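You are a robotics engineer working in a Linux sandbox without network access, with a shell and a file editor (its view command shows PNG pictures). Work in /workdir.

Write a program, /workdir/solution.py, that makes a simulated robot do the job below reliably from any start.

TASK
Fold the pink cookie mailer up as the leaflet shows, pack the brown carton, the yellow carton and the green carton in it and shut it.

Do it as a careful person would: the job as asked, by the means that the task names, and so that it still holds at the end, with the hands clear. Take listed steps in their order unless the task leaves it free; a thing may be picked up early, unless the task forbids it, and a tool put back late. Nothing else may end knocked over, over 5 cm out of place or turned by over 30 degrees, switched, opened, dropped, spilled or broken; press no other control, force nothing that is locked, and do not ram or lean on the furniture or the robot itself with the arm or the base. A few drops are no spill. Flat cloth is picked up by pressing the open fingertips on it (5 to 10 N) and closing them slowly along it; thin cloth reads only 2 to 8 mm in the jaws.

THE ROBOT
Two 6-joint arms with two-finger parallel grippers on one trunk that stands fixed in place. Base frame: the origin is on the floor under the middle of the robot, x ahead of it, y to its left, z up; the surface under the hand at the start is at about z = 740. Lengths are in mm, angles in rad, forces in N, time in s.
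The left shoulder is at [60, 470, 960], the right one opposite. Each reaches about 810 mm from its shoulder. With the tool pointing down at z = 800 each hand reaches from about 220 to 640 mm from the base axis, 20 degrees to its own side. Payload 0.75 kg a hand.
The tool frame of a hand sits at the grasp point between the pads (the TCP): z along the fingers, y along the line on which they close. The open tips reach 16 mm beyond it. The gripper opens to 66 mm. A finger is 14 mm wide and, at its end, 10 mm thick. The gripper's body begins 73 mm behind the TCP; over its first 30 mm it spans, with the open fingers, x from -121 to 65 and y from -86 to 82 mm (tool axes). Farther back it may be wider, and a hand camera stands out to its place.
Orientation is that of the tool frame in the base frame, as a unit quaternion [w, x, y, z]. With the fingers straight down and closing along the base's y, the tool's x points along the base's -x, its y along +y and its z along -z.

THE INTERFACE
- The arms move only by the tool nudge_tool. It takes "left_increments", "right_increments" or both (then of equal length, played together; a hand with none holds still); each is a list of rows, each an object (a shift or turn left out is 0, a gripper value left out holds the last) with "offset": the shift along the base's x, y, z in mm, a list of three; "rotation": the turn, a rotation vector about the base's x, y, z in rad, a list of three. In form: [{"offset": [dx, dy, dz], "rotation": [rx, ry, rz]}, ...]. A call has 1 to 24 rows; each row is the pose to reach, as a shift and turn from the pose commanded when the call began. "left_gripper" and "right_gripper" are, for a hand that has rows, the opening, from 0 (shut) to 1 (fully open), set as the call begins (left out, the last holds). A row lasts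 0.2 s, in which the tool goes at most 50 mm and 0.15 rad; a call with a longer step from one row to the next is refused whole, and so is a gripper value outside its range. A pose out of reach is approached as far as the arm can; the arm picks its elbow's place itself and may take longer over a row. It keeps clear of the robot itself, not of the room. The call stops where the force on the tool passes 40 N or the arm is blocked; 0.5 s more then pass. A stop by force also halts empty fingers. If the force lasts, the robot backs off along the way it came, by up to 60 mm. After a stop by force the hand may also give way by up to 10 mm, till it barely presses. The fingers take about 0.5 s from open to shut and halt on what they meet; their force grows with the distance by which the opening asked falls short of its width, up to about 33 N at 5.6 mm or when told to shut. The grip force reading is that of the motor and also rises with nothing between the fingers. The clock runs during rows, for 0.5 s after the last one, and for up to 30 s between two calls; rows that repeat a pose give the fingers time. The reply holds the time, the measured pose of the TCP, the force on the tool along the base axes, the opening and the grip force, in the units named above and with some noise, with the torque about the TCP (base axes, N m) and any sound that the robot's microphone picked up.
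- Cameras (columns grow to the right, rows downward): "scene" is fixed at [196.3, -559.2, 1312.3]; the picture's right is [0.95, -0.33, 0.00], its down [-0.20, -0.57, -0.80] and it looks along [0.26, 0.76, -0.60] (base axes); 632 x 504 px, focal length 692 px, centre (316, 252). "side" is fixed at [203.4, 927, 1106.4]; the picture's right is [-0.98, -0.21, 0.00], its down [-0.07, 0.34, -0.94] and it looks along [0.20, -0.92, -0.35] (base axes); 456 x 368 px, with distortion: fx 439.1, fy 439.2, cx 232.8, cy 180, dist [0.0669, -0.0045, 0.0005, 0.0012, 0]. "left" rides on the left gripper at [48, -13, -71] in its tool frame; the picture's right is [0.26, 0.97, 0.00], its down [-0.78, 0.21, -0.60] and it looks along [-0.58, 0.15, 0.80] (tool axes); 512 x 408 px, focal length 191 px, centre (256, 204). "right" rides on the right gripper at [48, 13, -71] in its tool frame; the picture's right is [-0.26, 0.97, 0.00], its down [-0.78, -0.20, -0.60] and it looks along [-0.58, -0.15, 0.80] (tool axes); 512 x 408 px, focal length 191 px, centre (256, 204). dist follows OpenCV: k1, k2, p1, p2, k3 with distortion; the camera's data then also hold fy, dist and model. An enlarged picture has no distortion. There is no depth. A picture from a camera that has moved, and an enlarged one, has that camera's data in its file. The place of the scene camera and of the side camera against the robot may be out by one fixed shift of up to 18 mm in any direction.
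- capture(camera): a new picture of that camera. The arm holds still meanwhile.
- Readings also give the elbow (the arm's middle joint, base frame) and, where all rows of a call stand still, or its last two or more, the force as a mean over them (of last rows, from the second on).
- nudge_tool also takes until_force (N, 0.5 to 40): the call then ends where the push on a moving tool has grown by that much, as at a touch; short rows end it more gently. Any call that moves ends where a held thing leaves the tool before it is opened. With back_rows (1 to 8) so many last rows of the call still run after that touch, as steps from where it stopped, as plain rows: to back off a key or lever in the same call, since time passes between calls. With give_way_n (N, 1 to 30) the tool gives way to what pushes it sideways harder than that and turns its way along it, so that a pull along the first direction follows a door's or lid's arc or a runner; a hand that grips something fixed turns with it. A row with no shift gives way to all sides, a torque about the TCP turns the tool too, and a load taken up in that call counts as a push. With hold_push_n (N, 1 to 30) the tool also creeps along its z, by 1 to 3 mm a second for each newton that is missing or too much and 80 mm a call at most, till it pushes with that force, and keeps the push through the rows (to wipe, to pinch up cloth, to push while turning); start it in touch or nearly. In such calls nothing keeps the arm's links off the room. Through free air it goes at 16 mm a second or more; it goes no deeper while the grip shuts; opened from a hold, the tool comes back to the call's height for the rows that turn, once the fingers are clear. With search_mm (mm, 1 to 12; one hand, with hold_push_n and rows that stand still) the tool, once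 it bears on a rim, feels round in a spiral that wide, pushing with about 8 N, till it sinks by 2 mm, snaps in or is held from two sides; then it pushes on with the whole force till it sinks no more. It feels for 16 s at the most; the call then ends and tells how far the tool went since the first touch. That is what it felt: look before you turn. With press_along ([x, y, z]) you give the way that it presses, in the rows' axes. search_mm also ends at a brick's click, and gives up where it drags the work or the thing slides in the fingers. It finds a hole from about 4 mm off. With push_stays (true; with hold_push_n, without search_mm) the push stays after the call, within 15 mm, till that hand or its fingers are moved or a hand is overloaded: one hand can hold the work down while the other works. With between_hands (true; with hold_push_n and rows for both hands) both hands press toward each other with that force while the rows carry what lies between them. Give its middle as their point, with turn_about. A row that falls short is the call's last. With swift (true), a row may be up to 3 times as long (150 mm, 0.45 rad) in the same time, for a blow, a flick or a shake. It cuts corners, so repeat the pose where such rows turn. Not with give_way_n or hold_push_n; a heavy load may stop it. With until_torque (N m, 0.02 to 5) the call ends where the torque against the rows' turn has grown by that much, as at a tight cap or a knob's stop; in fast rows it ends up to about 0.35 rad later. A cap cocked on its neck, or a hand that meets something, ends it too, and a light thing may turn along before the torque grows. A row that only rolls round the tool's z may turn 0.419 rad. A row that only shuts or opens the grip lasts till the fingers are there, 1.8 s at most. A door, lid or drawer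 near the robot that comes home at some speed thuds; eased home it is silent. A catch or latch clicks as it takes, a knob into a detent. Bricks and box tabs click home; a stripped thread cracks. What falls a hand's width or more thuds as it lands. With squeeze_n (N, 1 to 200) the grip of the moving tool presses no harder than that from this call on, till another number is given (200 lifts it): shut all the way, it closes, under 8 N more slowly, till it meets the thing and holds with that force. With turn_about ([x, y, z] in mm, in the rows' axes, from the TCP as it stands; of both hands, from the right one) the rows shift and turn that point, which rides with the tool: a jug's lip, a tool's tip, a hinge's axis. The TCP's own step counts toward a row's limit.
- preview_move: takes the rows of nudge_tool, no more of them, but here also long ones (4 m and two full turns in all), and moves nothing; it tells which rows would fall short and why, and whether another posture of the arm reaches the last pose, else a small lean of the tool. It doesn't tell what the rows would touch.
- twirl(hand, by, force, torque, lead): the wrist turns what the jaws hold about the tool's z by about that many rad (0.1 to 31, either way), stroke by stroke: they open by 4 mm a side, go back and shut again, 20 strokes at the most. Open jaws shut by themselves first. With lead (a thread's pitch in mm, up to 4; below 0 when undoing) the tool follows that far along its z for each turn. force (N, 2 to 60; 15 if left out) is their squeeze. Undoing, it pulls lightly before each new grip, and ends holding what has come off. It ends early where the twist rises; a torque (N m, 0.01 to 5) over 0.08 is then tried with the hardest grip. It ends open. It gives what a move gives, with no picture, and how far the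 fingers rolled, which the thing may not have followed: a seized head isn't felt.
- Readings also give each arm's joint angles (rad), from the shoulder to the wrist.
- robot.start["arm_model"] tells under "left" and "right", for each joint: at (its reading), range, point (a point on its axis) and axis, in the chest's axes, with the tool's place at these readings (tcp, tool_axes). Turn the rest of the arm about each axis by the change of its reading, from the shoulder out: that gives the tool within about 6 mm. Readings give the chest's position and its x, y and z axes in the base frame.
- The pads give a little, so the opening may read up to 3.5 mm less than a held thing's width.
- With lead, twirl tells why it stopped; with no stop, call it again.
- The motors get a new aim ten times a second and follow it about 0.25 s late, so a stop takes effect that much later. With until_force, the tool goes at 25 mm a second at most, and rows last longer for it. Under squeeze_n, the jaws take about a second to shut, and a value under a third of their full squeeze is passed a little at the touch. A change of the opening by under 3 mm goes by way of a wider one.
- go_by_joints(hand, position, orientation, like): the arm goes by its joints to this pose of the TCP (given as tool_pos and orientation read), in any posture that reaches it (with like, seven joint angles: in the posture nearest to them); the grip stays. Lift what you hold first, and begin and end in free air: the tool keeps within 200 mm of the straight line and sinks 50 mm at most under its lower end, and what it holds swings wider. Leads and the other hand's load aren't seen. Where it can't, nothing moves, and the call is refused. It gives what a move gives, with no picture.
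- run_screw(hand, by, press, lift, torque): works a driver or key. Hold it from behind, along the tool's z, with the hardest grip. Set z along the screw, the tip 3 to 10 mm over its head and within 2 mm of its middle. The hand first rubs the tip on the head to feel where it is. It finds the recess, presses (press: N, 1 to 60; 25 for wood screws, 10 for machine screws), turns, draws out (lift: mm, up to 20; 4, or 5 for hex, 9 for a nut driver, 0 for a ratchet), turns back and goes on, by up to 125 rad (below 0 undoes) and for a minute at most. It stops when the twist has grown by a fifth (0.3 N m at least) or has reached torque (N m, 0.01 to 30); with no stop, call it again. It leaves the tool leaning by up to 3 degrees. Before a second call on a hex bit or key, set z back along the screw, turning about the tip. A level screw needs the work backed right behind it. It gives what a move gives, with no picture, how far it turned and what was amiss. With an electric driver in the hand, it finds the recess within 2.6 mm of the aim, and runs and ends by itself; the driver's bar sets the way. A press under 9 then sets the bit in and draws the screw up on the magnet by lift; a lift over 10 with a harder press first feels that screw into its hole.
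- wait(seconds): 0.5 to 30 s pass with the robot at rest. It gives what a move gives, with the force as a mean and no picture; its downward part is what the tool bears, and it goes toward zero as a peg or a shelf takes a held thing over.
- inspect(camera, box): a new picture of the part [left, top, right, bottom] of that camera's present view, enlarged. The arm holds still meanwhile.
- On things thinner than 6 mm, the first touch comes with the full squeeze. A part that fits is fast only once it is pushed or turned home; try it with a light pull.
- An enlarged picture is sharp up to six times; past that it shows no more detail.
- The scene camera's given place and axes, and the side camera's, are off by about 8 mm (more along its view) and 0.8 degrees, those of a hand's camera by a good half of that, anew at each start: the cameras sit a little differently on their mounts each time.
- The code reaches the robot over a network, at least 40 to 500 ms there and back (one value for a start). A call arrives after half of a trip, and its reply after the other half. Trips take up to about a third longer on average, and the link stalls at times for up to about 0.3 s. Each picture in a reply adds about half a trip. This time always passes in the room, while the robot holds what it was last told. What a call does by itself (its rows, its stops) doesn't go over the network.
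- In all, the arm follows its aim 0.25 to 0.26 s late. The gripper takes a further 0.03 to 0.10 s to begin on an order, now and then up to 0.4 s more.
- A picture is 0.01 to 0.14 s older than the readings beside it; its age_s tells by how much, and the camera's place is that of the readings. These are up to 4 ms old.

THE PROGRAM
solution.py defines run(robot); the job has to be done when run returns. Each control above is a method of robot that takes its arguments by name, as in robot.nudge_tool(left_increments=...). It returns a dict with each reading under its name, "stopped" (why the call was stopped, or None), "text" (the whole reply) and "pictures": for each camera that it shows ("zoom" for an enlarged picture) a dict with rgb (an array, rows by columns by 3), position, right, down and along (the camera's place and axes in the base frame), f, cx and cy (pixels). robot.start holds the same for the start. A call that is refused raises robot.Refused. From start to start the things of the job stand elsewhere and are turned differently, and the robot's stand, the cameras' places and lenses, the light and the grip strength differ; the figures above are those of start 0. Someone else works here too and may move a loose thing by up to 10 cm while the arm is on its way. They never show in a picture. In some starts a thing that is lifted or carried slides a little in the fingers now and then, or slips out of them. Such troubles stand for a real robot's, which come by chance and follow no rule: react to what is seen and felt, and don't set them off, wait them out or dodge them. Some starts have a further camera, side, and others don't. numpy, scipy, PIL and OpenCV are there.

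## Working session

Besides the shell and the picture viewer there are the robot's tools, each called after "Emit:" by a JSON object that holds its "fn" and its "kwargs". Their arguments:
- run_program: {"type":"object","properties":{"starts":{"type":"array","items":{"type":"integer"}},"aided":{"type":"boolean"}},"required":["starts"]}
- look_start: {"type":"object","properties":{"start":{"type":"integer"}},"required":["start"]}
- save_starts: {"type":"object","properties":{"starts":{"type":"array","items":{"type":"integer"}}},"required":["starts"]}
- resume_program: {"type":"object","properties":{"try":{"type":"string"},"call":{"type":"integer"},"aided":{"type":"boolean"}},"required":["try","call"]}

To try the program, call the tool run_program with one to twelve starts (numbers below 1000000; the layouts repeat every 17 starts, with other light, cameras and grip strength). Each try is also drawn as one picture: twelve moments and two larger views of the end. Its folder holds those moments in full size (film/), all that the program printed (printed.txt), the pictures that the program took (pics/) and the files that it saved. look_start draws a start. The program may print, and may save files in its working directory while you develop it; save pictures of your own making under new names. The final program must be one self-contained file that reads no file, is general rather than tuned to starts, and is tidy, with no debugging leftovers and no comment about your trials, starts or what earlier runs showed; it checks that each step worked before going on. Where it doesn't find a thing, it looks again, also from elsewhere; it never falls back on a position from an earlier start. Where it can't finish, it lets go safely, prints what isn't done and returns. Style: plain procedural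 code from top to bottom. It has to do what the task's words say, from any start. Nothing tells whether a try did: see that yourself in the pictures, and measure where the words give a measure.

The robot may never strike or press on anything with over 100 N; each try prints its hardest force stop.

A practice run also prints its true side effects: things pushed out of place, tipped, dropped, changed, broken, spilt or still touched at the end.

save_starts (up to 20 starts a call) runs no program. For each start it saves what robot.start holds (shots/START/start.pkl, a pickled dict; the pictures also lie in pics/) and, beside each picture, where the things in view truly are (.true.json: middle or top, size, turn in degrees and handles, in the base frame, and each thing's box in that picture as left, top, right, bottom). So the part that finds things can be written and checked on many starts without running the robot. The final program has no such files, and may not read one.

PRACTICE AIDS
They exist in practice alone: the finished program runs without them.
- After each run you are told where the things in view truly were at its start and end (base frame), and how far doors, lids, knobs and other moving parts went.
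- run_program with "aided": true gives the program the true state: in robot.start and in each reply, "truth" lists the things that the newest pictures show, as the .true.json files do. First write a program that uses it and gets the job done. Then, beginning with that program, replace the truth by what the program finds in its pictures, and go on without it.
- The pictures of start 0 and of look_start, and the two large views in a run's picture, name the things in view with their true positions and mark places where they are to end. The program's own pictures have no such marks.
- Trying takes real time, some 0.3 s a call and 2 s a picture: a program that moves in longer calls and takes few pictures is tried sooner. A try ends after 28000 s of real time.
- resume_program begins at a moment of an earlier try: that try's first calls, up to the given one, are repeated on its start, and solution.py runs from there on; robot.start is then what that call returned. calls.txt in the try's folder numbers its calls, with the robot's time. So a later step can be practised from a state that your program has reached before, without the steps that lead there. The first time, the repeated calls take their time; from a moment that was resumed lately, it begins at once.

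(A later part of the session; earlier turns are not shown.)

```bash
cd /workdir; cat f/p4_look.py f/p4_mcartons.py
```

```text
# ---------------------------------------------------------------- fitting the mailer to pictures
#
# A shape is the mailer's x, y and yaw, followed by the angles of its folds.

NAMES = list(PANELS)
OUTLINES = [np.array(panel[3]) for panel in PANELS.values()]
CORNERS = np.array([(*corner, CARD / 2) for outline in OUTLINES for corner in outline])
CORNER_PANELS = np.array([i for i, outline in enumerate(OUTLINES) for _ in outline])
FOLD_RANGES = np.array([(-45 if "ear" in name else -3, 93 if name.split()[-1] in ("back", "outer") else 125)
                        for name in NAMES])
ROLLS = ((0, 0), (15, 8), (33, 68), (55, 25), (50, 95), (70, 110), (92, 87), (97, 45))
EDGES = panel_edges(6)
EDGE_PANELS = np.array([NAMES.index(edge[0]) for edge in EDGES])
EDGE_POINTS, EDGE_NORMALS, EDGE_KINDS = (np.array([edge[i] for edge in EDGES]) for i in (1, 2, 3))


def hangs_on(name, other):
    return name is not None and (name == other or hangs_on(PANELS[name][0], other))


HANGS_ON = np.array([[hangs_on(name, other) for other in NAMES] for name in NAMES])


def draw_blank():
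    """A map of the flat blank, 1 mm to the cell with the origin at (300, 300): each cell's panel, or -1."""
    cells = np.full((600, 600), -1, np.int16)
    for i, outline in enumerate(OUTLINES):
        cv2.fillPoly(cells, [np.round(outline + 300).astype(np.int32)], i)
    return cells


BLANK = draw_blank()


def shape_now():
    return np.r_[frame(), [job.angles[name] for name in NAMES[1:]]]


def unfold(shape):
    """The turns and shifts that take the panels from the flat blank to their places in the base frame."""
    turns, shifts = map(np.array, zip(*panel_frames(dict(zip(NAMES[1:], shape[3:]))).values()))
    return rz(shape[2]) @ turns, shifts @ rz(shape[2]).T + vec(*shape[:2], TABLE)


def prepare(view):
    """Adds to a view what the fit needs: where it shows card, and the tones whose steps are edges."""
    pink, hidden = pinkness(view["rgb"]), robot_mask(view)
    plain, card = np.median(pink[pink < 0.045]), np.median(np.r_[pink[pink > 0.06], 0.1])
    pink = (pink - plain) / (card - plain)
    hidden *= cv2.blur(pink, (3, 3)) < 0.45
    grey = np.log(cv2.GaussianBlur(view["rgb"].astype(np.float32).mean(2), (0, 0), 0.7) + 10)
    view["card"] = (np.clip(5 * pink - 2.2, -1, 1) * (1 - hidden)).astype(np.float32)
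    view["coarse"] = cv2.resize(view["card"], None, fx=0.5, fy=0.5, interpolation=cv2.INTER_AREA)
    view["tones"] = np.dstack([np.minimum(pink, 0.9), grey, hidden]).astype(np.float32)
    view["scale"] = norm(view["position"] - to_base((0, 0, 30))) / view["f"]


def cover(view, turns, shifts):
    """The area of card less the area of anything else that a picture shows within the mailer's outline."""
    mask = np.zeros(view["coarse"].shape, np.uint8)
    pixels = project(view, np.einsum("nij,nj->ni", turns[CORNER_PANELS], CORNERS) + shifts[CORNER_PANELS])
    pixels = np.clip(4 * pixels - 4, -1e5, 1e5).astype(np.int32)
    for panel in range(len(NAMES)):
        cv2.fillPoly(mask, [pixels[CORNER_PANELS == panel]], 1, shift=3)
    return cv2.mean(view["coarse"], mask)[0] * cv2.countNonZero(mask) * 4 * view["scale"] ** 2


def edges_in_sight(view, turns, shifts, wanted):
    """The wanted edge points that a camera has in sight: their panels, places, pixels and normals."""
    eyes = np.einsum("pi,pij->pj", view["position"] - shifts, turns)
    panels, flat, outward = EDGE_PANELS[wanted], EDGE_POINTS[wanted], EDGE_NORMALS[wanted]
    inside = eyes[panels, 2] > CARD / 2
    flat[:, 2] = CARD * inside
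    points = np.einsum("nij,nj->ni", turns[panels], flat) + shifts[panels]
    local = (points - shifts[:, None]) @ turns
    rays = eyes[:, None] - local
    share = (CARD / 2 - local[..., 2]) / (rays[..., 2] + 1e-9)
    cells = np.clip(local[..., :2] + share[..., None] * rays[..., :2] + 300.5, 0, 599).astype(int)
    covered = (BLANK[cells[..., 1], cells[..., 0]] == np.arange(len(NAMES))[:, None]) & (share > 0.002)
    steep = np.abs(eyes[:, 2]) > 0.1 * np.linalg.norm(view["position"] - job.origin)
    kinds = EDGE_KINDS[wanted]
    ok = ~covered.any(0) & steep[panels] & (kinds != "slit") & ((kinds == "rim") | ~inside)
    outward = np.einsum("nij,nj->ni", turns[panels], outward)[ok]
    panels, points = panels[ok], points[ok]
    pixels, normals = edge_normals(view, points, np.cross(outward, turns[panels, :, 2]), outward)
    ok = in_view(view, pixels)
    return panels[ok], points[ok], pixels[ok], normals[ok]


def edge_matches(view, pixels, normals, span):
    """The best edge within span mm along each normal: its offset in pixels, and its strength from -1 to 1."""
    steps = np.arange(-round(span / view["scale"]) - 2, round(span / view["scale"]) + 3)
    pink, grey, hidden = sample(view["tones"], pixels[:, None] + normals[:, None] * steps[:, None]).transpose(2, 0, 1)
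    strength = np.clip(pink[:, :-2] - pink[:, 2:], 0, None) / 0.3
    strength += np.minimum(np.abs(grey[:, :-2] - grey[:, 2:]) / 0.12, 1)
    strength *= np.clip(3 * pink[:, :-2] - 0.5, 0, 1) * (1 - 0.3 * np.abs(steps[1:-1]) / steps[-2])
    rows, best = np.arange(len(pixels)), strength[:, 1:-1].argmax(1) + 1
    before, peak, after = (strength[rows, best + k] for k in (-1, 0, 1))
    offset = steps[1:-1][best] + np.clip((after - before) / (2 * (2 * peak - before - after) + 1e-6), -0.5, 0.5)
    return offset, np.clip(2 * peak - 1, -1, 1) * (hidden.max(1) < 0.5)


def fit_of(views, shape, panel=0):
    """How well a shape suits the pictures, by its outline and by the edges that hang on one panel."""
    turns, shifts = unfold(shape)
    total = 0
    for view in views:
        _, _, pixels, normals = edges_in_sight(view, turns, shifts, HANGS_ON[EDGE_PANELS, panel])
        total += cover(view, turns, shifts)
        if len(pixels):
            total += 24 * edge_matches(view, pixels, normals, 2.5)[1].sum()
    return total


def search_pose(views, shape):
    """The shape moved to where most of its panels fall on card in the pictures."""
    rows, columns = np.nonzero(BLANK[::17, ::17] >= 0)
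    panels, flat = BLANK[::17, ::17][rows, columns], np.c_[columns * 17 - 300, rows * 17 - 300, 0 * rows]
    turns, shifts = unfold(np.r_[0, 0, 0, shape[3:]])
    points = np.einsum("nij,nj->ni", turns[panels], flat) + shifts[panels]
    pose = shape[:3]
    for step, count, turn, turn_count in ((20, 6, 10, 4), (6, 3, 3, 3), (2.5, 2, 1.2, 2)):
        ticks = step * np.arange(-count, count + 1)
        places = pose[:2] + np.array(list(itertools.product(ticks, ticks)))
        found = []
        for yaw in pose[2] + turn * np.arange(-turn_count, turn_count + 1):
            moved = points @ rz(yaw).T + np.c_[places, np.zeros(len(places))][:, None]
            scores = -0.02 * np.linalg.norm(places - shape[:2], axis=1)
            for view in views:
                pixels = project(view, moved)
                scores = scores + ((sample(view["card"], pixels) - 0.4) * in_view(view, pixels)).sum(1)
            found.append((scores.max(), *places[scores.argmax()], yaw))
        pose = np.array(max(found)[1:])
    return np.r_[pose, shape[3:]]


def scan_fold(views, shape, panel, expected, whole_side=False):
    """The shape with one fold at the angle that suits best; leaving the expected angle has to be earned."""
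    folds = slice(panel + 2, panel + (5 if whole_side else 3))
    if whole_side:
        angles = [(outer, *roll) for outer in (0, 15, 30, 41, 48, 55, 70, 90) for roll in ROLLS]
    else:
        angles = np.arange(*FOLD_RANGES[panel], 6)
    trials = [np.r_[shape[:folds.start], a, shape[folds.stop:]] for a in (shape[folds], expected[folds], *angles)]
    stake = 100 if NAMES[panel] in job.changed else 550
    return max(trials, key=lambda trial: fit_of(views, trial, panel)
               - stake * min(1, np.abs(trial - expected)[folds].max() / 15))


def support(views, shape):
    """For each panel: how many points of its edges and of those that hang on it do show, and how many don't."""
    turns, shifts = unfold(shape)
    shown, missing = np.zeros((2, len(NAMES)))
    for view in views:
        panels, _, pixels, normals = edges_in_sight(view, turns, shifts, EDGE_PANELS >= 0)
        if len(panels):
            strength = edge_matches(view, pixels, normals, 3)[1]
            shown += (strength > 0) @ HANGS_ON[panels].astype(int)
            missing += (strength < 0) @ HANGS_ON[panels].astype(int)
    return shown, missing


def refine(views, shape, spans=(9, 6, 4, 2.5, 2.5)):
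    """Draws a shape onto the edges near it; each camera may look a little aside."""
    start, count = shape, len(shape)
    spread = np.r_[20, 20, 10, np.full(count - 3, 5)]
    spread = np.r_[spread, np.repeat([0.4 if view["name"] in HANDS else 2.5 for view in views], 2)]
    x = np.r_[shape, np.zeros(2 * len(views))]
    for span in spans:
        turns, shifts = unfold(x[:count])
        axes = np.array([UP] + [turn @ vec(*PANELS[name][2], 0) for name, turn in zip(NAMES[1:], turns[1:])])
        pivots = np.array([shifts[0]] + [turn @ vec(*PANELS[name][1], CARD / 2) + shift
                                         for name, turn, shift in zip(NAMES[1:], turns[1:], shifts[1:])])
        slopes, misses = [], []
        for i, view in enumerate(views):
            panels, points, pixels, normals = edges_in_sight(view, turns, shifts, EDGE_PANELS >= 0)
            if len(panels):
                aside = slice(count + 2 * i, count + 2 * i + 2)
                offset, strength = edge_matches(view, pixels + x[aside] / view["scale"], normals, span)
                gain = np.einsum("knj,nj->nk", project(view, points + np.eye(3)[:, None]) - pixels, normals)
                swings = np.radians(np.cross(axes, points[:, None] - pivots)) * HANGS_ON[panels, :, None]
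                slope = np.zeros((len(panels), len(x)))
                slope[:, :count] = np.c_[gain[:, :2], np.einsum("npk,nk->np", swings, gain)] * view["scale"]
                slope[:, aside] = normals
                slopes.append(slope[strength > 0])
                misses.append(offset[strength > 0] * view["scale"])
        if not slopes:
            break
        slope, miss, step = np.vstack(slopes), np.concatenate(misses), np.zeros(len(x))
        for _ in range(4):
            weight = 0.3 / (1 + ((miss - slope @ step) / (span / 3)) ** 2) ** 2
            step = np.linalg.solve(slope.T * weight @ slope + np.diag(spread ** -2.0), slope.T * weight @ miss
                                   + (np.r_[start, np.zeros(2 * len(views))] - x) / spread ** 2)
        x = x + step
        x[3:count] = np.clip(x[3:count], *FOLD_RANGES[1:].T)
    return x[:count]


def best_place(views, shape):
    """The shape refined where it is, or at another place if it suits badly there."""
    trials = [refine(views, shape)]
    shown, missing = support(views, trials[0])
    if shown[0] < 4 * missing[0] + 20:
        trials.append(refine(views, search_pose(views, shape)))
    return max(trials, key=lambda trial: fit_of(views, trial))


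def fit_mailer(views, busy):
    """The shape that the pictures show; with a busy hand in the way, only folds just worked on may jump."""
    expected = shape_now()
    shape = best_place(views, expected)
    for turn in range(3):
        before = shape.copy()
        shown, missing = support(views, shape)
        for panel, name in list(enumerate(NAMES))[1:]:
            side, _, part = name.partition(" ")
            outer = shape[NAMES.index(side + " outer") + 2] if part else 0
            if part in ("top", "inner", "front ear", "back ear") and outer > 78:
                shape[panel + 2] = 90
            elif "ear" in part and outer > 30:
                shape[panel + 2] = expected[panel + 2]
            elif busy and name not in job.changed:
                continue
            elif missing[panel] > 0.3 * shown[panel] + 2 or name in job.changed and turn == 0:
                if name.endswith("outer"):
                    shape = scan_fold(views, shape, panel, expected, whole_side=True)
                shape = scan_fold(views, shape, panel, expected)
                shown, missing = support(views, shape)
        if np.abs(shape - before).max() < 4:
            break
        shape = best_place(views, shape)
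    return refine(views, shape, (4, 2.5, 2.5))


# ---------------------------------------------------------------- looking at the mailer

def viewpoint(hand, busy=False):
    """A pose from which a hand's camera has a free view of the mailer; busy: the other hand is at work."""
    s, other = SIDE[hand], OTHER[hand]
    place, axes, _ = arms[other].aim
    obstacles = hand_points(other, arms[other].opening) @ axes.T + place + (0 if busy else 1000 * UP)
    for turn, lean, distance in ((35, 30, 300), (20, 35, 310), (0, 38, 320), (-20, 38, 320), (0, 45, 370)):
        axes = rz(s * turn) @ tool_axes(hand, 0, lean, -90)
        ray = rz(s * turn) @ vec(0, -s * sin(lean + 13), -cos(lean + 13))
        pose = (to_base((10, 0, 50)) - distance * ray - axes @ arms[hand].mount[0], axes, ZERO)
        q = posture(hand, *pose[:2])
        if q is not None and q[4] > 0.35 and room(hand, pose, OPEN, obstacles) > 45:
            return pose
    return parked(hand)


def expect(angles):
    job.angles.update(angles)
    job.changed.update(angles)


def views_of_mailer(cameras):
    points = mailer_points()
    points = np.vstack([points + 25 * way for way in np.vstack([np.eye(3), -np.eye(3)])])
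    views = [picture(name, points) for name in cameras]
    return [view for view in views if view]


def track(views, busy):
    """Takes the mailer's shape from the pictures; tells whether they show it well, and about where expected."""
    for view in views:
        prepare(view)
    shape = fit_mailer(views, busy)
    shown, missing = support(views, shape)
    if shown[0] < 1.5 * missing[0] + 40:
        return False
    near = distance_from(shape[:3]) < 45
    set_frame(*shape[:3])
    job.angles.update(zip(NAMES[1:], shape[3:]))
    if near:
        job.changed = set()
    return near


def look(hands=HANDS):
    """Finds how the mailer stands; where it isn't found, the next pictures take in the whole table."""
    cameras = [name for name in job.trusted if name in hands or name not in HANDS]
    busy = len(hands) == 1
    for turn in range(4):
        swing({hand: viewpoint(hand, busy) for hand in hands}, {hand: OPEN for hand in hands})
        if track([picture(name) for name in cameras] if turn % 2 else views_of_mailer(cameras), busy and turn < 2):
            return
    need(False, "the mailer isn't to be seen as expected")


def confirm(hand):
    """A quick look that the mailer hasn't been moved while the hand was on its way."""
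    views = views_of_mailer([hand, "scene"])
    for view in views:
        prepare(view)
    shape = best_place(views, shape_now())
    shown, missing = support(views, shape)
    need(distance_from(shape[:3]) < 14 or shown[0] < 3 * missing[0] + 40, "the mailer has been moved")


# ---------------------------------------------------------------- looking at the cartons

CARTON_TINTS = {    # brightness against the table's, and at that brightness: hue, its leeway, saturation
    "brown": ((0.55, 14, 8, 0.27), (1.0, 14, 8, 0.12)),
    "yellow": ((1.05, 40, 6, 0.6), (1.25, 46, 11, 0.33)),
    "green": ((0.9, 113, 28, 0.36), (1.25, 108, 28, 0.22))}
CARTON_VIEWPOINTS = (("right", -330), ("right", -205), ("right", -80))
SPARE_VIEWPOINTS = (("right", -430), ("right", 20), ("left", 130), ("left", 260), ("left", 390))


def carton_maps(view, colour):
    """How much each pixel looks like a carton's colour, like its label, like the robot, and like the carton."""
    rgb = cv2.GaussianBlur(view["rgb"].astype(np.float32), (0, 0), 0.6)
    brightest = rgb.max(2)
    grey = (brightest > 70) & (rgb.min(2) > 0.72 * brightest) & (pinkness(rgb) < 0.02)
    rgb /= np.median(rgb[grey], 0) if grey.any() else 130
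    hue, saturation, value = cv2.split(cv2.cvtColor(rgb, cv2.COLOR_RGB2HSV))
    levels, *ends = np.transpose(CARTON_TINTS[colour])
    tint, leeway, depth = (np.interp(value, levels, end) for end in ends)
    own = np.clip(2.5 - 1.5 * np.abs(wrap(hue - tint)) / leeway, 0, 1) * np.clip(1.5 * saturation / depth - 0.5, 0, 1)
    own *= (value * saturation > 0.055) & ((value * saturation < 0.27) | (value < 0.85) | (colour != "brown"))
    label = np.clip(8 * (value - 1.16), 0, 1) * (saturation < 0.3) * (pinkness(rgb * 130) < 0.03)
    kernel = cv2.getStructuringElement(cv2.MORPH_ELLIPSE, (round(view["f"] / 80) * 2 + 1,) * 2)
    solid = cv2.morphologyEx(np.maximum(own, label).astype(np.float32), cv2.MORPH_CLOSE, kernel)
    robot = ((value < 0.42) & (value * saturation < 0.055)).astype(np.uint8)
    robot = cv2.morphologyEx(robot, cv2.MORPH_OPEN, np.ones((7, 7)))
    return np.dstack([own, label, robot, solid]).astype(np.float32)


def cuboid_edges(size):
    """Points along a cuboid's edges, and the normals of the two faces that meet at each."""
    found = []
    for along, (a, b) in enumerate(((1, 2), (0, 2), (0, 1))):
        for first, second in itertools.product(np.outer((1, -1), np.eye(3)[a]), np.outer((1, -1), np.eye(3)[b])):
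            count = round(size[along] / 11)
            for k in (np.arange(count) + 0.5) / count * 2 - 1:
                found.append(((first + second + k * np.eye(3)[along]) * size / 2, first, second))
    return map(np.array, zip(*found))


def outline_match(view, maps, size, poses, margin):
    """For each pose (x, y, yaw), the share of a carton's outline that shows in a picture."""
    points, first, second = cuboid_edges(size)
    turns = Rotation.from_euler("z", poses[:, 2:], degrees=True).as_matrix()
    middles = np.c_[poses[:, :2], np.full(len(poses), TABLE + size[2] / 2)]
    rays = (view["position"] - middles)[:, None] @ turns - points
    outline = ((rays * first).sum(2) > 0) != ((rays * second).sum(2) > 0)
    inside, outside = (project(view, (points + step * (first + second)) @ turns.swapaxes(1, 2) + middles[:, None])
                       for step in (-margin, margin))
    inner, outer = sample(maps, inside), sample(maps, outside)
    contrast = inner[..., 3] - outer[..., 0] - 0.5 * outer[..., 1]
    seen = outline & in_view(view, outside)
    tinted = np.minimum(1, 3 * (inner[..., 0] * seen).sum(1) / outline.sum(1))
    return tinted * (contrast * seen * (1 - 0.7 * outer[..., 2])).sum(1) / outline.sum(1)


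def fit_carton(views, maps, size, place):
    """The pose near a place at which a carton suits the pictures best, and how well the best picture shows it."""
    pose = vec(*place, 0)
    for margin, step, count, turn, turns in ((4, 6, 5, 15, 6), (2.5, 2, 3, 4, 3), (1.3, 0.7, 3, 1, 3)):
        shifts, yaws = step * np.arange(-count, count + 1), turn * np.arange(-turns, turns + 1)
        poses = pose + np.array(list(itertools.product(shifts, shifts, yaws)))
        pose = poses[sum(outline_match(v, m, size, poses, margin) for v, m in zip(views, maps)).argmax()]
    top = np.array(list(itertools.product(np.linspace(-30, 30, 9), (-12, -6, 0, 6, 12), [size[2]])))
    top = top @ rz(pose[2]).T + vec(*pose[:2], TABLE)
    labelled = [min(1, 5 * sample(m, project(v, top))[:, 1].mean()) for v, m in zip(views, maps)]
    return max(outline_match(v, m, size, pose[None], 2.5)[0] * (0.65 + 0.35 * label * (size[2] < size[1]))
               for v, m, label in zip(views, maps, labelled)), pose


def search_carton(views, colour):
    """The pose of a carton, flat or on its side, wherever it shows in the pictures; None if it doesn't."""
    maps, grid = [carton_maps(view, colour) for view in views], table_grid(5) + 24 * UP
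    evidence = np.zeros(grid.shape[:2], np.float32)
    for view, found in zip(views, maps):
        pixels = project(view, grid)
        evidence = np.maximum(evidence, cv2.blur(sample(found, pixels)[..., 0] * in_view(view, pixels), (7, 7)))
    evidence = cv2.morphologyEx(cv2.GaussianBlur(evidence, (0, 0), 2), cv2.MORPH_TOPHAT, np.ones((15, 15)))
    evidence *= (np.abs(grid[..., 0] - 440) < 260) & (np.abs(grid[..., 1]) < 470)
    best = (0.36, None)
    for _ in range(10):
        _, peak, _, (column, row) = cv2.minMaxLoc(evidence)
        if peak < 0.06 or best[0] > 0.72:
            break
        cv2.circle(evidence, (column, row), 9, 0, -1)
        for size in (CARTON, CARTON[[0, 2, 1]]):
            best = max(best, fit_carton(views, maps, size, grid[row, column, :2]), key=lambda found: found[0])
    return best[1]


def view_from_above(hand, y):
    axes = tool_axes(hand, 0, 0, -90)
    swing({hand: (vec(400, y, TABLE + 260), axes, ZERO), OTHER[hand]: parked(OTHER[hand])}, {hand: OPEN})
    return picture(hand)


def place_in_box(views, colour):
    """The v at which a carton lies in the box, or None; the side that shows makes it look nearer the middle."""
    across = np.arange(-80, 81, 4)
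    top = to_base([(u, v, 31) for v in across for u in np.linspace(-26, 34, 16)])
    tinted = np.mean([sample(carton_maps(view, colour), project(view, top))[:, 0] for view in views], 0)
    tinted = np.clip(tinted.reshape(len(across), -1).mean(1) - 0.1, 0, None)
    return 1.2 * across @ tinted / tinted.sum() if tinted.sum() > 1.5 else None


def find_packed():
    """Notes which cartons the hands see in the box, and where."""
    views = views_of_mailer(HANDS)
    places = {colour: place_in_box(views, colour) for colour in COLOURS}
    job.packed = {colour: v for colour, v in places.items() if v is not None}
    job.cartons.update({colour: vec(*to_base((4, v, 0))[:2], job.yaw) for colour, v in job.packed.items()})


def find_cartons():
    """Finds the cartons that aren't packed yet."""
    unseen = [colour for colour in COLOURS if colour not in job.packed]
    for viewpoints in [CARTON_VIEWPOINTS] + [[viewpoint] for viewpoint in SPARE_VIEWPOINTS]:
        if unseen:
            views = [view_from_above(*viewpoint) for viewpoint in viewpoints]
            views += [picture(name) for name in job.trusted if name not in HANDS and len(viewpoints) == 1]
            poses = {colour: search_carton(views, colour) for colour in unseen}
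            job.cartons.update({colour: pose for colour, pose in poses.items() if pose is not None})
            unseen = [colour for colour in unseen if poses[colour] is None]
    need(not unseen, f"the {' and the '.join(unseen)} carton isn't to be seen")


def slide_in_hand(colour):
    """How far the carton that the right hand holds level has slid along u in the fingers."""
    view, tip = picture("right"), where("right")
    view["position"] = view["position"] - (tip[2] - GRASP_HEIGHT) * UP
    score, pose = fit_carton([view], [carton_maps(view, colour)], CARTON, to_base(tip)[:2])
    return to_mailer(vec(*pose[:2], TABLE))[0] - tip[0] if score > 0.45 else 0


def look_at_carton(colour):
    """The pose of a carton as the right hand sees it from just above."""
    known = job.cartons[colour]
    view = picture("right", vec(*known[:2], TABLE + 14) + 75 * np.vstack([np.eye(3), -np.eye(3)]))
    pose = view and search_carton([view], colour)
    need(pose is not None, f"the {colour} carton isn't where it was")
    pose[2] = known[2] + wrap(pose[2] - known[2], 180)
    need(norm(pose - known) < 15, f"the {colour} carton has moved")
    return pose
```

```bash
cd /workdir; cat f/p5_fold.py
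```

```text
# ---------------------------------------------------------------- holding and shifting the mailer

HOME = vec(375, 20, 0)
SCOOPING_PLACE = vec(319, 135, 25)
REARING_WAY = (vec(300, 90, 9), vec(292, 28, -14))
WAY_HOME = vec(340, 25, -7)
CLOSING_PLACE = vec(385, 0, -8)


def distance_from(pose):
    """About how far the floor's corners lie from where a pose (x, y, yaw) would have them."""
    return norm(frame()[:2] - pose[:2]) + 2 * abs(wrap(job.yaw - pose[2]))


def holds_card(hand):
    return 1.2 < width(hand) < 4.5


def press_down(hand, u, v, axes, force):
    """Holds flat card down with the shut fingertips."""
    touch = spot((u, v, CARD + 0.6), axes, tip_corner(axes, -UP))
    swing({hand: shifted(touch, z=45)}, {hand: 0})
    confirm(hand)
    move(hand, shifted(touch, z=8), 7, free=True)
    move(hand, [touch, pressing(touch, force)], 3)


def lift_off(hand, height=80):
    touch = shifted(arms[hand].aim)
    move(hand, [touch, shifted(touch, z=10)], 4)
    move(hand, shifted(touch, v=SIDE[hand] * height / 2, z=height), free=True)


def move_held(hand, waypoints, step, share=0.8):
    """One hand follows waypoints while the other holds the card down and takes up a share of its push."""
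    path = through(hand, waypoints, step)
    place, axes, press = arms[OTHER[hand]].aim
    play({hand: path, OTHER[hand]: [(place, axes, press * UP - share * push * vec(1, 1, 0)) for _, _, push in path]})


def seat(hand):
    """Sets the floor on the table by the pinched front wall and notes where the wall is held."""
    move(hand, pressing(arms[hand].aim, 6))
    job.grasp = where(hand)[1:] - (0, CARD / 2)


def carry(hand, goal, grasp):
    """Shifts the mailer to a pose; grasp() gives the waypoint of the hand that holds it."""
    start, waypoints = frame(), []
    for k in (0.25, 0.5, 0.75, 1):
        set_frame(*(start + k * (goal - start)))
        waypoints.append(grasp())
    move(hand, waypoints, 12)


def unpinch(hand, way=60):
    move(hand, shifted(arms[hand].aim), grip=50)
    move(hand, shifted(arms[hand].aim, back=way), free=True)
    move(hand, shifted(arms[hand].aim, v=SIDE[hand] * (130 - way), z=50), free=True)


def pinch_front(hand, v=55, lean=20, height=28):
    """Takes hold of the upright front wall and brings the mailer home by it; returns the grasp."""
    axes = tool_axes(hand, 0, lean, 90)

    def astride():
        return spot((-53, SIDE[hand] * v, height), axes)

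    def grasp():
        return spot((-51.4, job.grasp[0], job.grasp[1] + CARD / 2), axes)

    swing({hand: shifted(astride(), back=60)}, {hand: 50})
    confirm(hand)
    move(hand, astride(), 12, free=True)
    settle(hand)
    move(hand, pressing(astride(), 2), grip=0)
    need(holds_card(hand), "the front wall isn't in the fingers")
    seat(hand)
    carry(hand, HOME, grasp)
    look([OTHER[hand]])
    job.grasp[0] = where(hand)[1]
    return grasp


def slide_blank():
    """Both hands press on the flat blank and slide it to where its front edge can be scooped up."""
    start, press = frame(), 13
    shift = SCOOPING_PLACE - start
    shift[2] = wrap(shift[2])
    shift *= min(1, 65 / max(abs(shift[2]), 1))

    def on_way(point, k):
        x, y, yaw = start + k * shift
        return vec(x, y, TABLE) + rz(yaw) @ point

    def awkwardness(hand, point, axes):
        cost = -0.1 * abs(point[1])
        for k in (0, 0.5, 1):
            place = on_way(point, k) - axes @ tip_corner(axes, -UP)
            q, bulk = posture(hand, place, axes), hand_points(hand, 0) @ axes.T + place
            cost += 500 if q is None else 300 * max(0, q[1] - 1.05)
            cost += 3 * max(0, 280 - place[0]) + 0.3 * max(0, place[0] - 450)
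            cost += 8 * max(0, 12 - gap_to_blocks(bulk, STAND).min()) + 8 * max(0, bulk[:, 0].max() - 570)
        return cost

    points, axes = {}, {}
    for hand in HANDS:
        s = SIDE[hand] * np.sign(cos(start[2] + shift[2] / 2))
        choice = [(vec(u, s * v, CARD + 0.6), tool_axes(hand, *leaning))
                  for leaning in ((0, 18, 0), (15, 18, 0), (0, 22, 90))
                  for u, v in ((25, 180), (25, 125), (78, 112), (160, 105), (80, 60), (150, 60))]
        points[hand], axes[hand] = min(choice, key=lambda way: awkwardness(hand, *way))

    def both(*stages):
        """Each stage: share of the way, height, press, and pull along the way."""
        waypoints = {hand: [] for hand in HANDS}
        for hand, point in points.items():
            way = on_way(point, 1) - on_way(point, 0)
            for k, height, down, pull in stages:
                place = on_way(point, k) + height * UP - axes[hand] @ tip_corner(axes[hand], -UP)
                waypoints[hand].append((place, axes[hand], pull * way / max(norm(way), 10) - down * UP))
        return waypoints

    swing({hand: path[0] for hand, path in both((0, 70, 0, 0)).items()}, {hand: 0 for hand in HANDS})
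    confirm("left")
    move_both(both((0, 8, 0, 0)), 12, free=True)
    move_both(both((0, 0, 0, 0), (0, 0, press, 0)), 3)
    move_both(both(*[(k, 0, press, 0.4 * press) for k in np.linspace(0, 1, 6)]), 9)
    move_both(both((1, 0, press, 0), (1, 0, 0, 0), (1, 10, 0, 0)), 5)
    set_frame(*(start + shift))
    move_both(both((1, 90, 0, 0)), 30, free=True)


# ---------------------------------------------------------------- front wall and back wall

def scoop_front(firmer):
    """One pad of the open right hand catches the front wall's edge and lifts it by friction."""
    hand, start = "right", job.angles["front"]
    axes = rz(8) @ tool_axes(hand, -4, 33, -90)
    corner = vec(tip_corner(axes, -UP)[0], -OPEN / 2 * np.sign(axes[0, 1]), 14)
    edge, under = -51.4 - 57.4 * cos(start), np.clip(57.4 * sin(start), 0, 14)
    height = max(57.4 * sin(start) - under, 0)

    def pad(u, z, push=0, lift=0):
        return spot((u, np.interp(u, (-90, -55), (-46, -58)), z), axes, corner, vec(push, 0, lift))

    swing({hand: pad(-120, 70)}, {hand: OPEN})
    move(hand, pad(edge - 7, height + 7), 7, free=True)
    move(hand, pad(edge - 6, height + 3), 2, free=True)
    settle(hand)
    if start < 4:
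        move(hand, [pad(edge - 6, 1), pad(edge - 6, 1, 0, -5)], 2)
        move_held(hand, [pad(edge, 1, 3, -6), pad(edge + 1, 1, 8 + 2 * firmer, -8),
                         pad(edge + 1, 1, 8 + firmer, -20)], 4)
    else:
        move_held(hand, [pad(edge - 3, height + 2), pad(edge + 1, height + 2, 7, -2)], 4)
    under, push = max(under - 2, 0), 8 + firmer * (start < 4)
    move_held(hand, [pad(-51.4 - 56.4 * cos(a), 57.4 * sin(a) - under, np.interp(a, (0, 30, 65), (push, 6.5, 4)),
                         np.interp(a, (0, 20, 65), (1, 2, -2))) for a in np.linspace(start, 65, 14)], 6)
    move_held(hand, [pad(-66, 46 - under / 2, 4, -3), pad(-55, 38, 5, -2), pad(-42, 35, 6, -3)], 6)
    move_held(hand, [pad(-60, 38), pad(-100, 38), pad(-108, 40), pad(-108, 100)], 12)
    expect({"front": 57})


def rearing(angle, pitch, push=0, turn=0):
    """The right hand on the front wall, with the floor reared up about the back crease."""
    floor, wall = ry(angle), ry(pitch)
    target = vec(51.4, 0, CARD / 2) + floor @ vec(-102.8, 0, 0) + wall @ vec(0, *job.grasp)
    return spot(target, wall @ tool_axes("right", 0, 22, -90), force=floor @ vec(push, 0, turn))


def reared(angle, push, turn=0):
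    return rearing(angle, np.interp(angle, (0, 90, 150), (19, 15, 45)), push, turn)


def front_is_started():
    return job.angles["front"] > 33


def raise_front_and_back():
    """Raises the front wall, then creases the back wall by rearing the floor up over it."""
    hand, other = "right", "left"
    flat = job.angles["back"] < 20
    if flat:
        press_down(other, 20, -13, tool_axes(other, 20, 35, 90), 16)
    else:
        press_down(other, 0, 125, tool_axes(other, 0, 12, -160), 16)
    look([hand])
    for firmer in (0, 2, 4, 2):
        if front_is_started() or flat and distance_from(SCOOPING_PLACE) > 40:
            break
        scoop_front(firmer)
        look([hand])
    if not front_is_started():
        return lift_off(other)

    job.grasp = vec(-62, 27)
    goal = rearing(0, 0)
    swing({hand: shifted(goal, u=-25, z=60)}, {hand: OPEN})
    move(hand, shifted(goal, u=-25, z=-5), 12, free=True)
    move_held(hand, [shifted(goal, u=-10, z=-5), shifted(goal, u=10), shifted(goal, u=28)], 8)
    move(hand, pressing(goal, 2), 9, grip=0)
    need(holds_card(hand), "the front wall isn't in the fingers")
    lift_off(other)
    swing({other: parked(other)})
    seat(hand)

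    for pose in REARING_WAY:
        carry(hand, pose, lambda: rearing(0, np.interp(job.origin[1], (90, 140), (19, 0))))
    expect({"front": 109})
    look([other])
    job.grasp[0] = where(hand)[1] if abs(where(hand)[1] - job.grasp[0]) > 3 else job.grasp[0]
    need(holds_card(hand), "the front wall has slipped from the fingers")

    upright = [reared(a, np.interp(a, (0, 70, 90), (2, 4, 17)), min(3.5, a / 12)) for a in range(6, 91, 6)]
    if flat:
        press_down(other, 96, 72, tool_axes(other, 14, 25, 0), 18)
        move_held(hand, upright, 8, share=0)
        lift_off(other, 20)
        move(other, spot((130, 220, 120), tool_axes(other, 0, 15, 0)), free=True)
    else:
        move(hand, upright, 8)
    move(hand, [reared(a, np.interp(a, (90, 110, 150), (17, 12, 5)), 4.5) for a in np.linspace(96, 145, 10)], 8)
    dwell(5)
    move(hand, [reared(a, np.interp(a, (70, 90, 110, 150), (0, 6, 8, 5))) for a in np.linspace(145, 50, 14)], 12)
    carry(hand, WAY_HOME, lambda: rearing(45, 10))
    move(hand, [rearing(a, a / 5) for a in (35, 20, 10, 0)], 12)
    carry(hand, HOME, lambda: rearing(0, 0))
    unpinch(hand)
    expect({"front": 37, "back": 72})


def crease_front():
    """Bends the front wall far over, so that it springs back to upright."""
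    hand, other, top = "right", "left", 158
    if job.angles["front"] > 62 and distance_from(HOME) > 30:
        pinch_front(hand)
        unpinch(hand)
    press_down(other, 0, 125, tool_axes(other, 0, 12, -160), 18)

    def pad(angle, radius, push):
        target = (-51.4 - radius * cos(angle) - 8 * sin(angle) ** 2, -30, 1.3 + radius * sin(angle) - 2 * cos(angle))
        axes = tool_axes(hand, np.interp(angle, (70, top), (0, -8)), 10, -165)
        return spot(target, axes, force=max(push, 0) * vec(sin(angle), 0, cos(angle)))

    def at_edge(angle):
        target = (-59.4 - 57.4 * cos(angle), -30, max(57.4 * sin(angle) - 19, 7))
        return spot(target, tool_axes(hand, 0, 10, -165))

    start = min(job.angles["front"], 50)
    swing({hand: shifted(at_edge(start), u=-10, z=70)}, {hand: 0})
    move(hand, shifted(at_edge(start), u=-10), 12, free=True)
    move_held(hand, [at_edge(a) for a in np.linspace(start, 58, 5)]
              + [pad(a, np.interp(a, (40, 70, 110, top), (45, 36, 42, 46)), (a - 60) / 13)
                 for a in np.linspace(51, top, 14)], 8)
    dwell(10)
    move_held(hand, [pad(a, 48, (a - 85) / 9.3) for a in np.linspace(top, 70, 6)], 12)
    move(hand, shifted(arms[hand].aim, z=60), free=True)
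    lift_off(other, 70)
    expect({"front": 88})


# ---------------------------------------------------------------- ears and side walls

def fold_ear(hand, wall):
    """The shut fingers sweep an ear far in, so that it springs back to square."""
    s, k = SIDE[hand], 1 if wall == "back" else -1
    sweep = []
    for angle in np.linspace(-35, 145, 13):
        if wall == "back":
            tilt = job.angles["back"] + np.interp(angle, (0, 40, 90, 145), (0, 6, 0, -12))
            height = np.interp(angle, (0, 50), (30, 17))
            axes = tool_axes(hand, np.interp(angle, (0, 60), (10, -5)), 50, -70)
        else:
            tilt, height, axes = 88, 20, tool_axes(hand, 0, 20, -165)
        up, inward, outward = vec(k * cos(tilt), 0, sin(tilt)), vec(-k * sin(tilt), 0, cos(tilt)), vec(0, s, 0)
        along = outward * cos(angle) + inward * sin(angle)
        onward = inward * cos(angle) - outward * sin(angle)
        target = vec(k * 51.4, s * 90, 1.3) + up * height + along * np.interp(angle, (25, 60), (35, 31)) - 11 * onward
        sweep.append(spot(target, axes, force=onward * np.clip(angle / 50, 0, 3)))
    swing({hand: shifted(sweep[0], v=s * 60, z=70)}, {hand: 0})
    move(hand, [shifted(sweep[0], v=s * 25, z=20), sweep[0]], 15, free=True)
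    move(hand, sweep, 9)
    dwell(4)
    back = [shifted(waypoint) for waypoint in sweep[-2:5:-2]]
    move(hand, back + [shifted(sweep[6], v=s * 45, z=25), shifted(sweep[6], v=s * 70, z=70)], 14)
    expect({f"{hand} {wall} ear": 84})


def ear_is_in(hand, wall):
    return job.angles[f"{hand} {wall} ear"] > 60


def fold_ears(hand):
    pinch_front(OTHER[hand])
    for wall in ("back", "front"):
        if not ear_is_in(hand, wall):
            fold_ear(hand, wall)
    unpinch(OTHER[hand])


def at_side(hand, v, z, lean=0, back=-12, u=0, press=0):
    """The fingers beside or astride a side wall, v from the middle."""
    axes = tool_axes(hand, back, lean, 2 * lean - 180)
    return spot((u, SIDE[hand] * v, z), axes, force=-press * UP)


def rolling(hand, v, z, lean=0):
    pitch = -12 * (1 - lean / 45)
    return at_side(hand, v, z, lean, pitch, 2 + pitch * 0.7 * min(z, 60) / 60)


def raising(hand, angle, radius, lean):
    return rolling(hand, 93 + radius * cos(angle), 1 + radius * sin(angle), lean)


def tipped(waypoint, angle, v):
    """A waypoint turned about a line on the table that runs along u."""
    turn, pivot = job.axes @ rx(angle) @ job.axes.T, to_base((0, v, 0))
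    return pivot + turn @ (waypoint[0] - pivot), turn @ waypoint[1], ZERO


def on_upright_lid(hand, back, lid, force=ZERO):
    """The fingers on both faces of the lid, reaching in over its wing."""
    crease, axes = lid_frame(back, lid)
    return spot(crease + axes @ vec(0, *job.grasp), axes @ tool_axes(hand, 0, 78, -90), force=force)


def pinch_lid(hand):
    """Takes hold of the foot of the lid; returns the grasp."""
    back, lid = job.angles["back"], job.angles["lid"]
    job.grasp = vec(SIDE[hand] * 62, 24)
    grasp = on_upright_lid(hand, back, lid)
    swing({hand: shifted(grasp, z=45, back=110)}, {hand: 50})
    move(hand, shifted(grasp, back=85), free=True)
    confirm(hand)
    move(hand, grasp, 12, free=True)
    settle(hand)
    move(hand, pressing(grasp, 2), grip=0)
    need(holds_card(hand), "the lid isn't in the fingers")
    move(hand, pressing(grasp, 5))
    crease, axes = lid_frame(back, lid)
    job.grasp = ((where(hand) - crease) @ axes)[1:]
    look([OTHER[hand]])
    job.grasp[0] = where(hand)[1]
    return on_upright_lid(hand, job.angles["back"], job.angles["lid"])


def right_back_wall(hand):
    """Pushes the back wall forward till its ears stand on the floor, and from there a little back."""
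    back, lid = job.angles["back"], job.angles["lid"]
    stop = on_upright_lid(hand, 92, -4, vec(-5, 0, -14))
    move(hand, on_upright_lid(hand, back, lid, vec(-14 * cos(back), 0, -14)), 3)
    move(hand, [on_upright_lid(hand, 90, max(lid, 0), vec(-3, 0, -14)), stop], 3)
    set_frame(*(job.origin + to_base(where(hand)) - stop[0] - stop[1] @ TIP)[:2], job.yaw)
    upright = where(hand)[0] + 4
    for _ in range(7):
        miss = upright - where(hand)[0]
        if abs(miss) < 1.2:
            break
        move(hand, (shifted(arms[hand].aim, u=np.clip(miss, -3, 3))[0], *stop[1:]))
    expect({"back": 88, "lid": 0})


def tip_over(hand, grasp, pivot, tip):
    """Gets a finger under the side panel while the other hand tips the mailer."""
    s, other = SIDE[hand], OTHER[hand]
    tipping = [tipped(grasp, s * angle, -s * pivot) for angle in np.linspace(0, tip, 9)]
    swing({hand: rolling(hand, 265, 90, 45)}, {hand: 0})
    move(other, tipping[::4], 10)
    move(hand, [rolling(hand, 240, 48, 45), rolling(hand, 192, 30, 45)], 15, free=True)
    play({hand: line(arms[hand].aim, raising(hand, 22, 90, 45), count=8), other: tipping[-2::-1]})


def roll_side(hand):
    """Raises the side panel and rolls it over, ending astride it."""
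    move(hand, [raising(hand, *way) for way in ((40, 88, 45), (55, 88, 45), (70, 88, 30), (85, 88, 12), (95, 86, 0))], 8)
    move(hand, line(rolling(hand, 86, 87), rolling(hand, 112, 87), count=3), 50, grip=52)
    move(hand, [rolling(hand, v, z) for v, z in ((95, 86), (82, 76), (74, 60), (74, 18))], 8)


def roll_side_again(hand):
    """Takes a side panel that has sprung back between the open fingers, and brings it upright."""
    def astride(angle, gap=0):
        lean, pad = np.interp(angle, (60, 90), (30, 10)), gap - 20.6
        v = 93.2 + 58 * cos(angle) - 12 * sin(lean) + pad * cos(lean)
        z = 1.4 + 58 * sin(angle) - 12 * cos(lean) - pad * sin(lean)
        return spot((-6, SIDE[hand] * v, z), tool_axes(hand, lean / 5 - 12, lean, 0.8 * lean - 180))

    start = min(job.angles[hand + " outer"], 60)
    swing({hand: shifted(astride(start, 6), back=70)}, {hand: 44})
    move(hand, astride(start, 6), 12, free=True)
    move(hand, [astride(angle) for angle in np.linspace(start, 90, 6)], 6)
    move(hand, line(arms[hand].aim, rolling(hand, 73, 50), count=3), 50, grip=52)
    move(hand, [rolling(hand, 74, 40), rolling(hand, 74, 18)], 6)


def click_side(hand):
    """Squeezes the inner wall against the outer one and strokes its tab down into the slot."""
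    clicks = job.clicks
    expect({f"{hand} outer": 90, f"{hand} top": 90, f"{hand} inner": 90,
            f"{hand} front ear": 90, f"{hand} back ear": 90})
    for _ in range(2):
        for opening, v, z in ((36, 80, 20), (22, 85, 23), (0, 89, 26)):
            move(hand, at_side(hand, v, z), 3, grip=opening, squeeze_n=200)
        move(hand, at_side(hand, 89, 26, press=15), 3)
        for squeeze, z in ((15, 24), (11, 21), (7, 18)):
            set_grip(hand, 0, squeeze_n=squeeze)
            move(hand, at_side(hand, 89, z, press=15), 2)
        move(hand, at_side(hand, 87, 18), grip=34, squeeze_n=200)
        if job.clicks > clicks:
            break
    move(hand, at_side(hand, 89, 100, u=-10), free=True)


def press_side(hand):
    """Presses on the wall's top, which drives the tab all the way home."""
    top = at_side(hand, 88, 62, u=-3)
    move(hand, shifted(top, z=18), grip=0, free=True)
    move(hand, [shifted(top, z=4), top, pressing(top, 12)], 4)
    move(hand, pressing(top, 22), 4)
    move(hand, [shifted(top, z=1), shifted(top, z=40)], 10)
    move(hand, shifted(top, v=SIDE[hand] * 90, z=80), free=True)


def side_is_shut(hand):
    """A side wall whose tab doesn't hold springs far out."""
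    return job.angles[hand + " outer"] > 78


def shut_side(hand):
    """Rolls a side wall in; till the first one is in, the back wall has to be held upright for it."""
    other = OTHER[hand]
    first = not side_is_shut(other)
    sprung = job.angles[hand + " outer"] > 35 and job.angles[hand + " top"] + job.angles[hand + " inner"] > 55
    if first and distance_from(HOME) > 30:
        pinch_front(other)
        unpinch(other)
    grasp = pinch_lid(other) if first else pinch_front(other, 40, 27, 35)()
    if not sprung:
        tip_over(hand, grasp, *((213, 10) if first else (93, 15)))
    if first:
        right_back_wall(other)
    if sprung:
        roll_side_again(hand)
    else:
        roll_side(hand)
    click_side(hand)
    press_side(hand)
    unpinch(other, 90 if first else 60)
```

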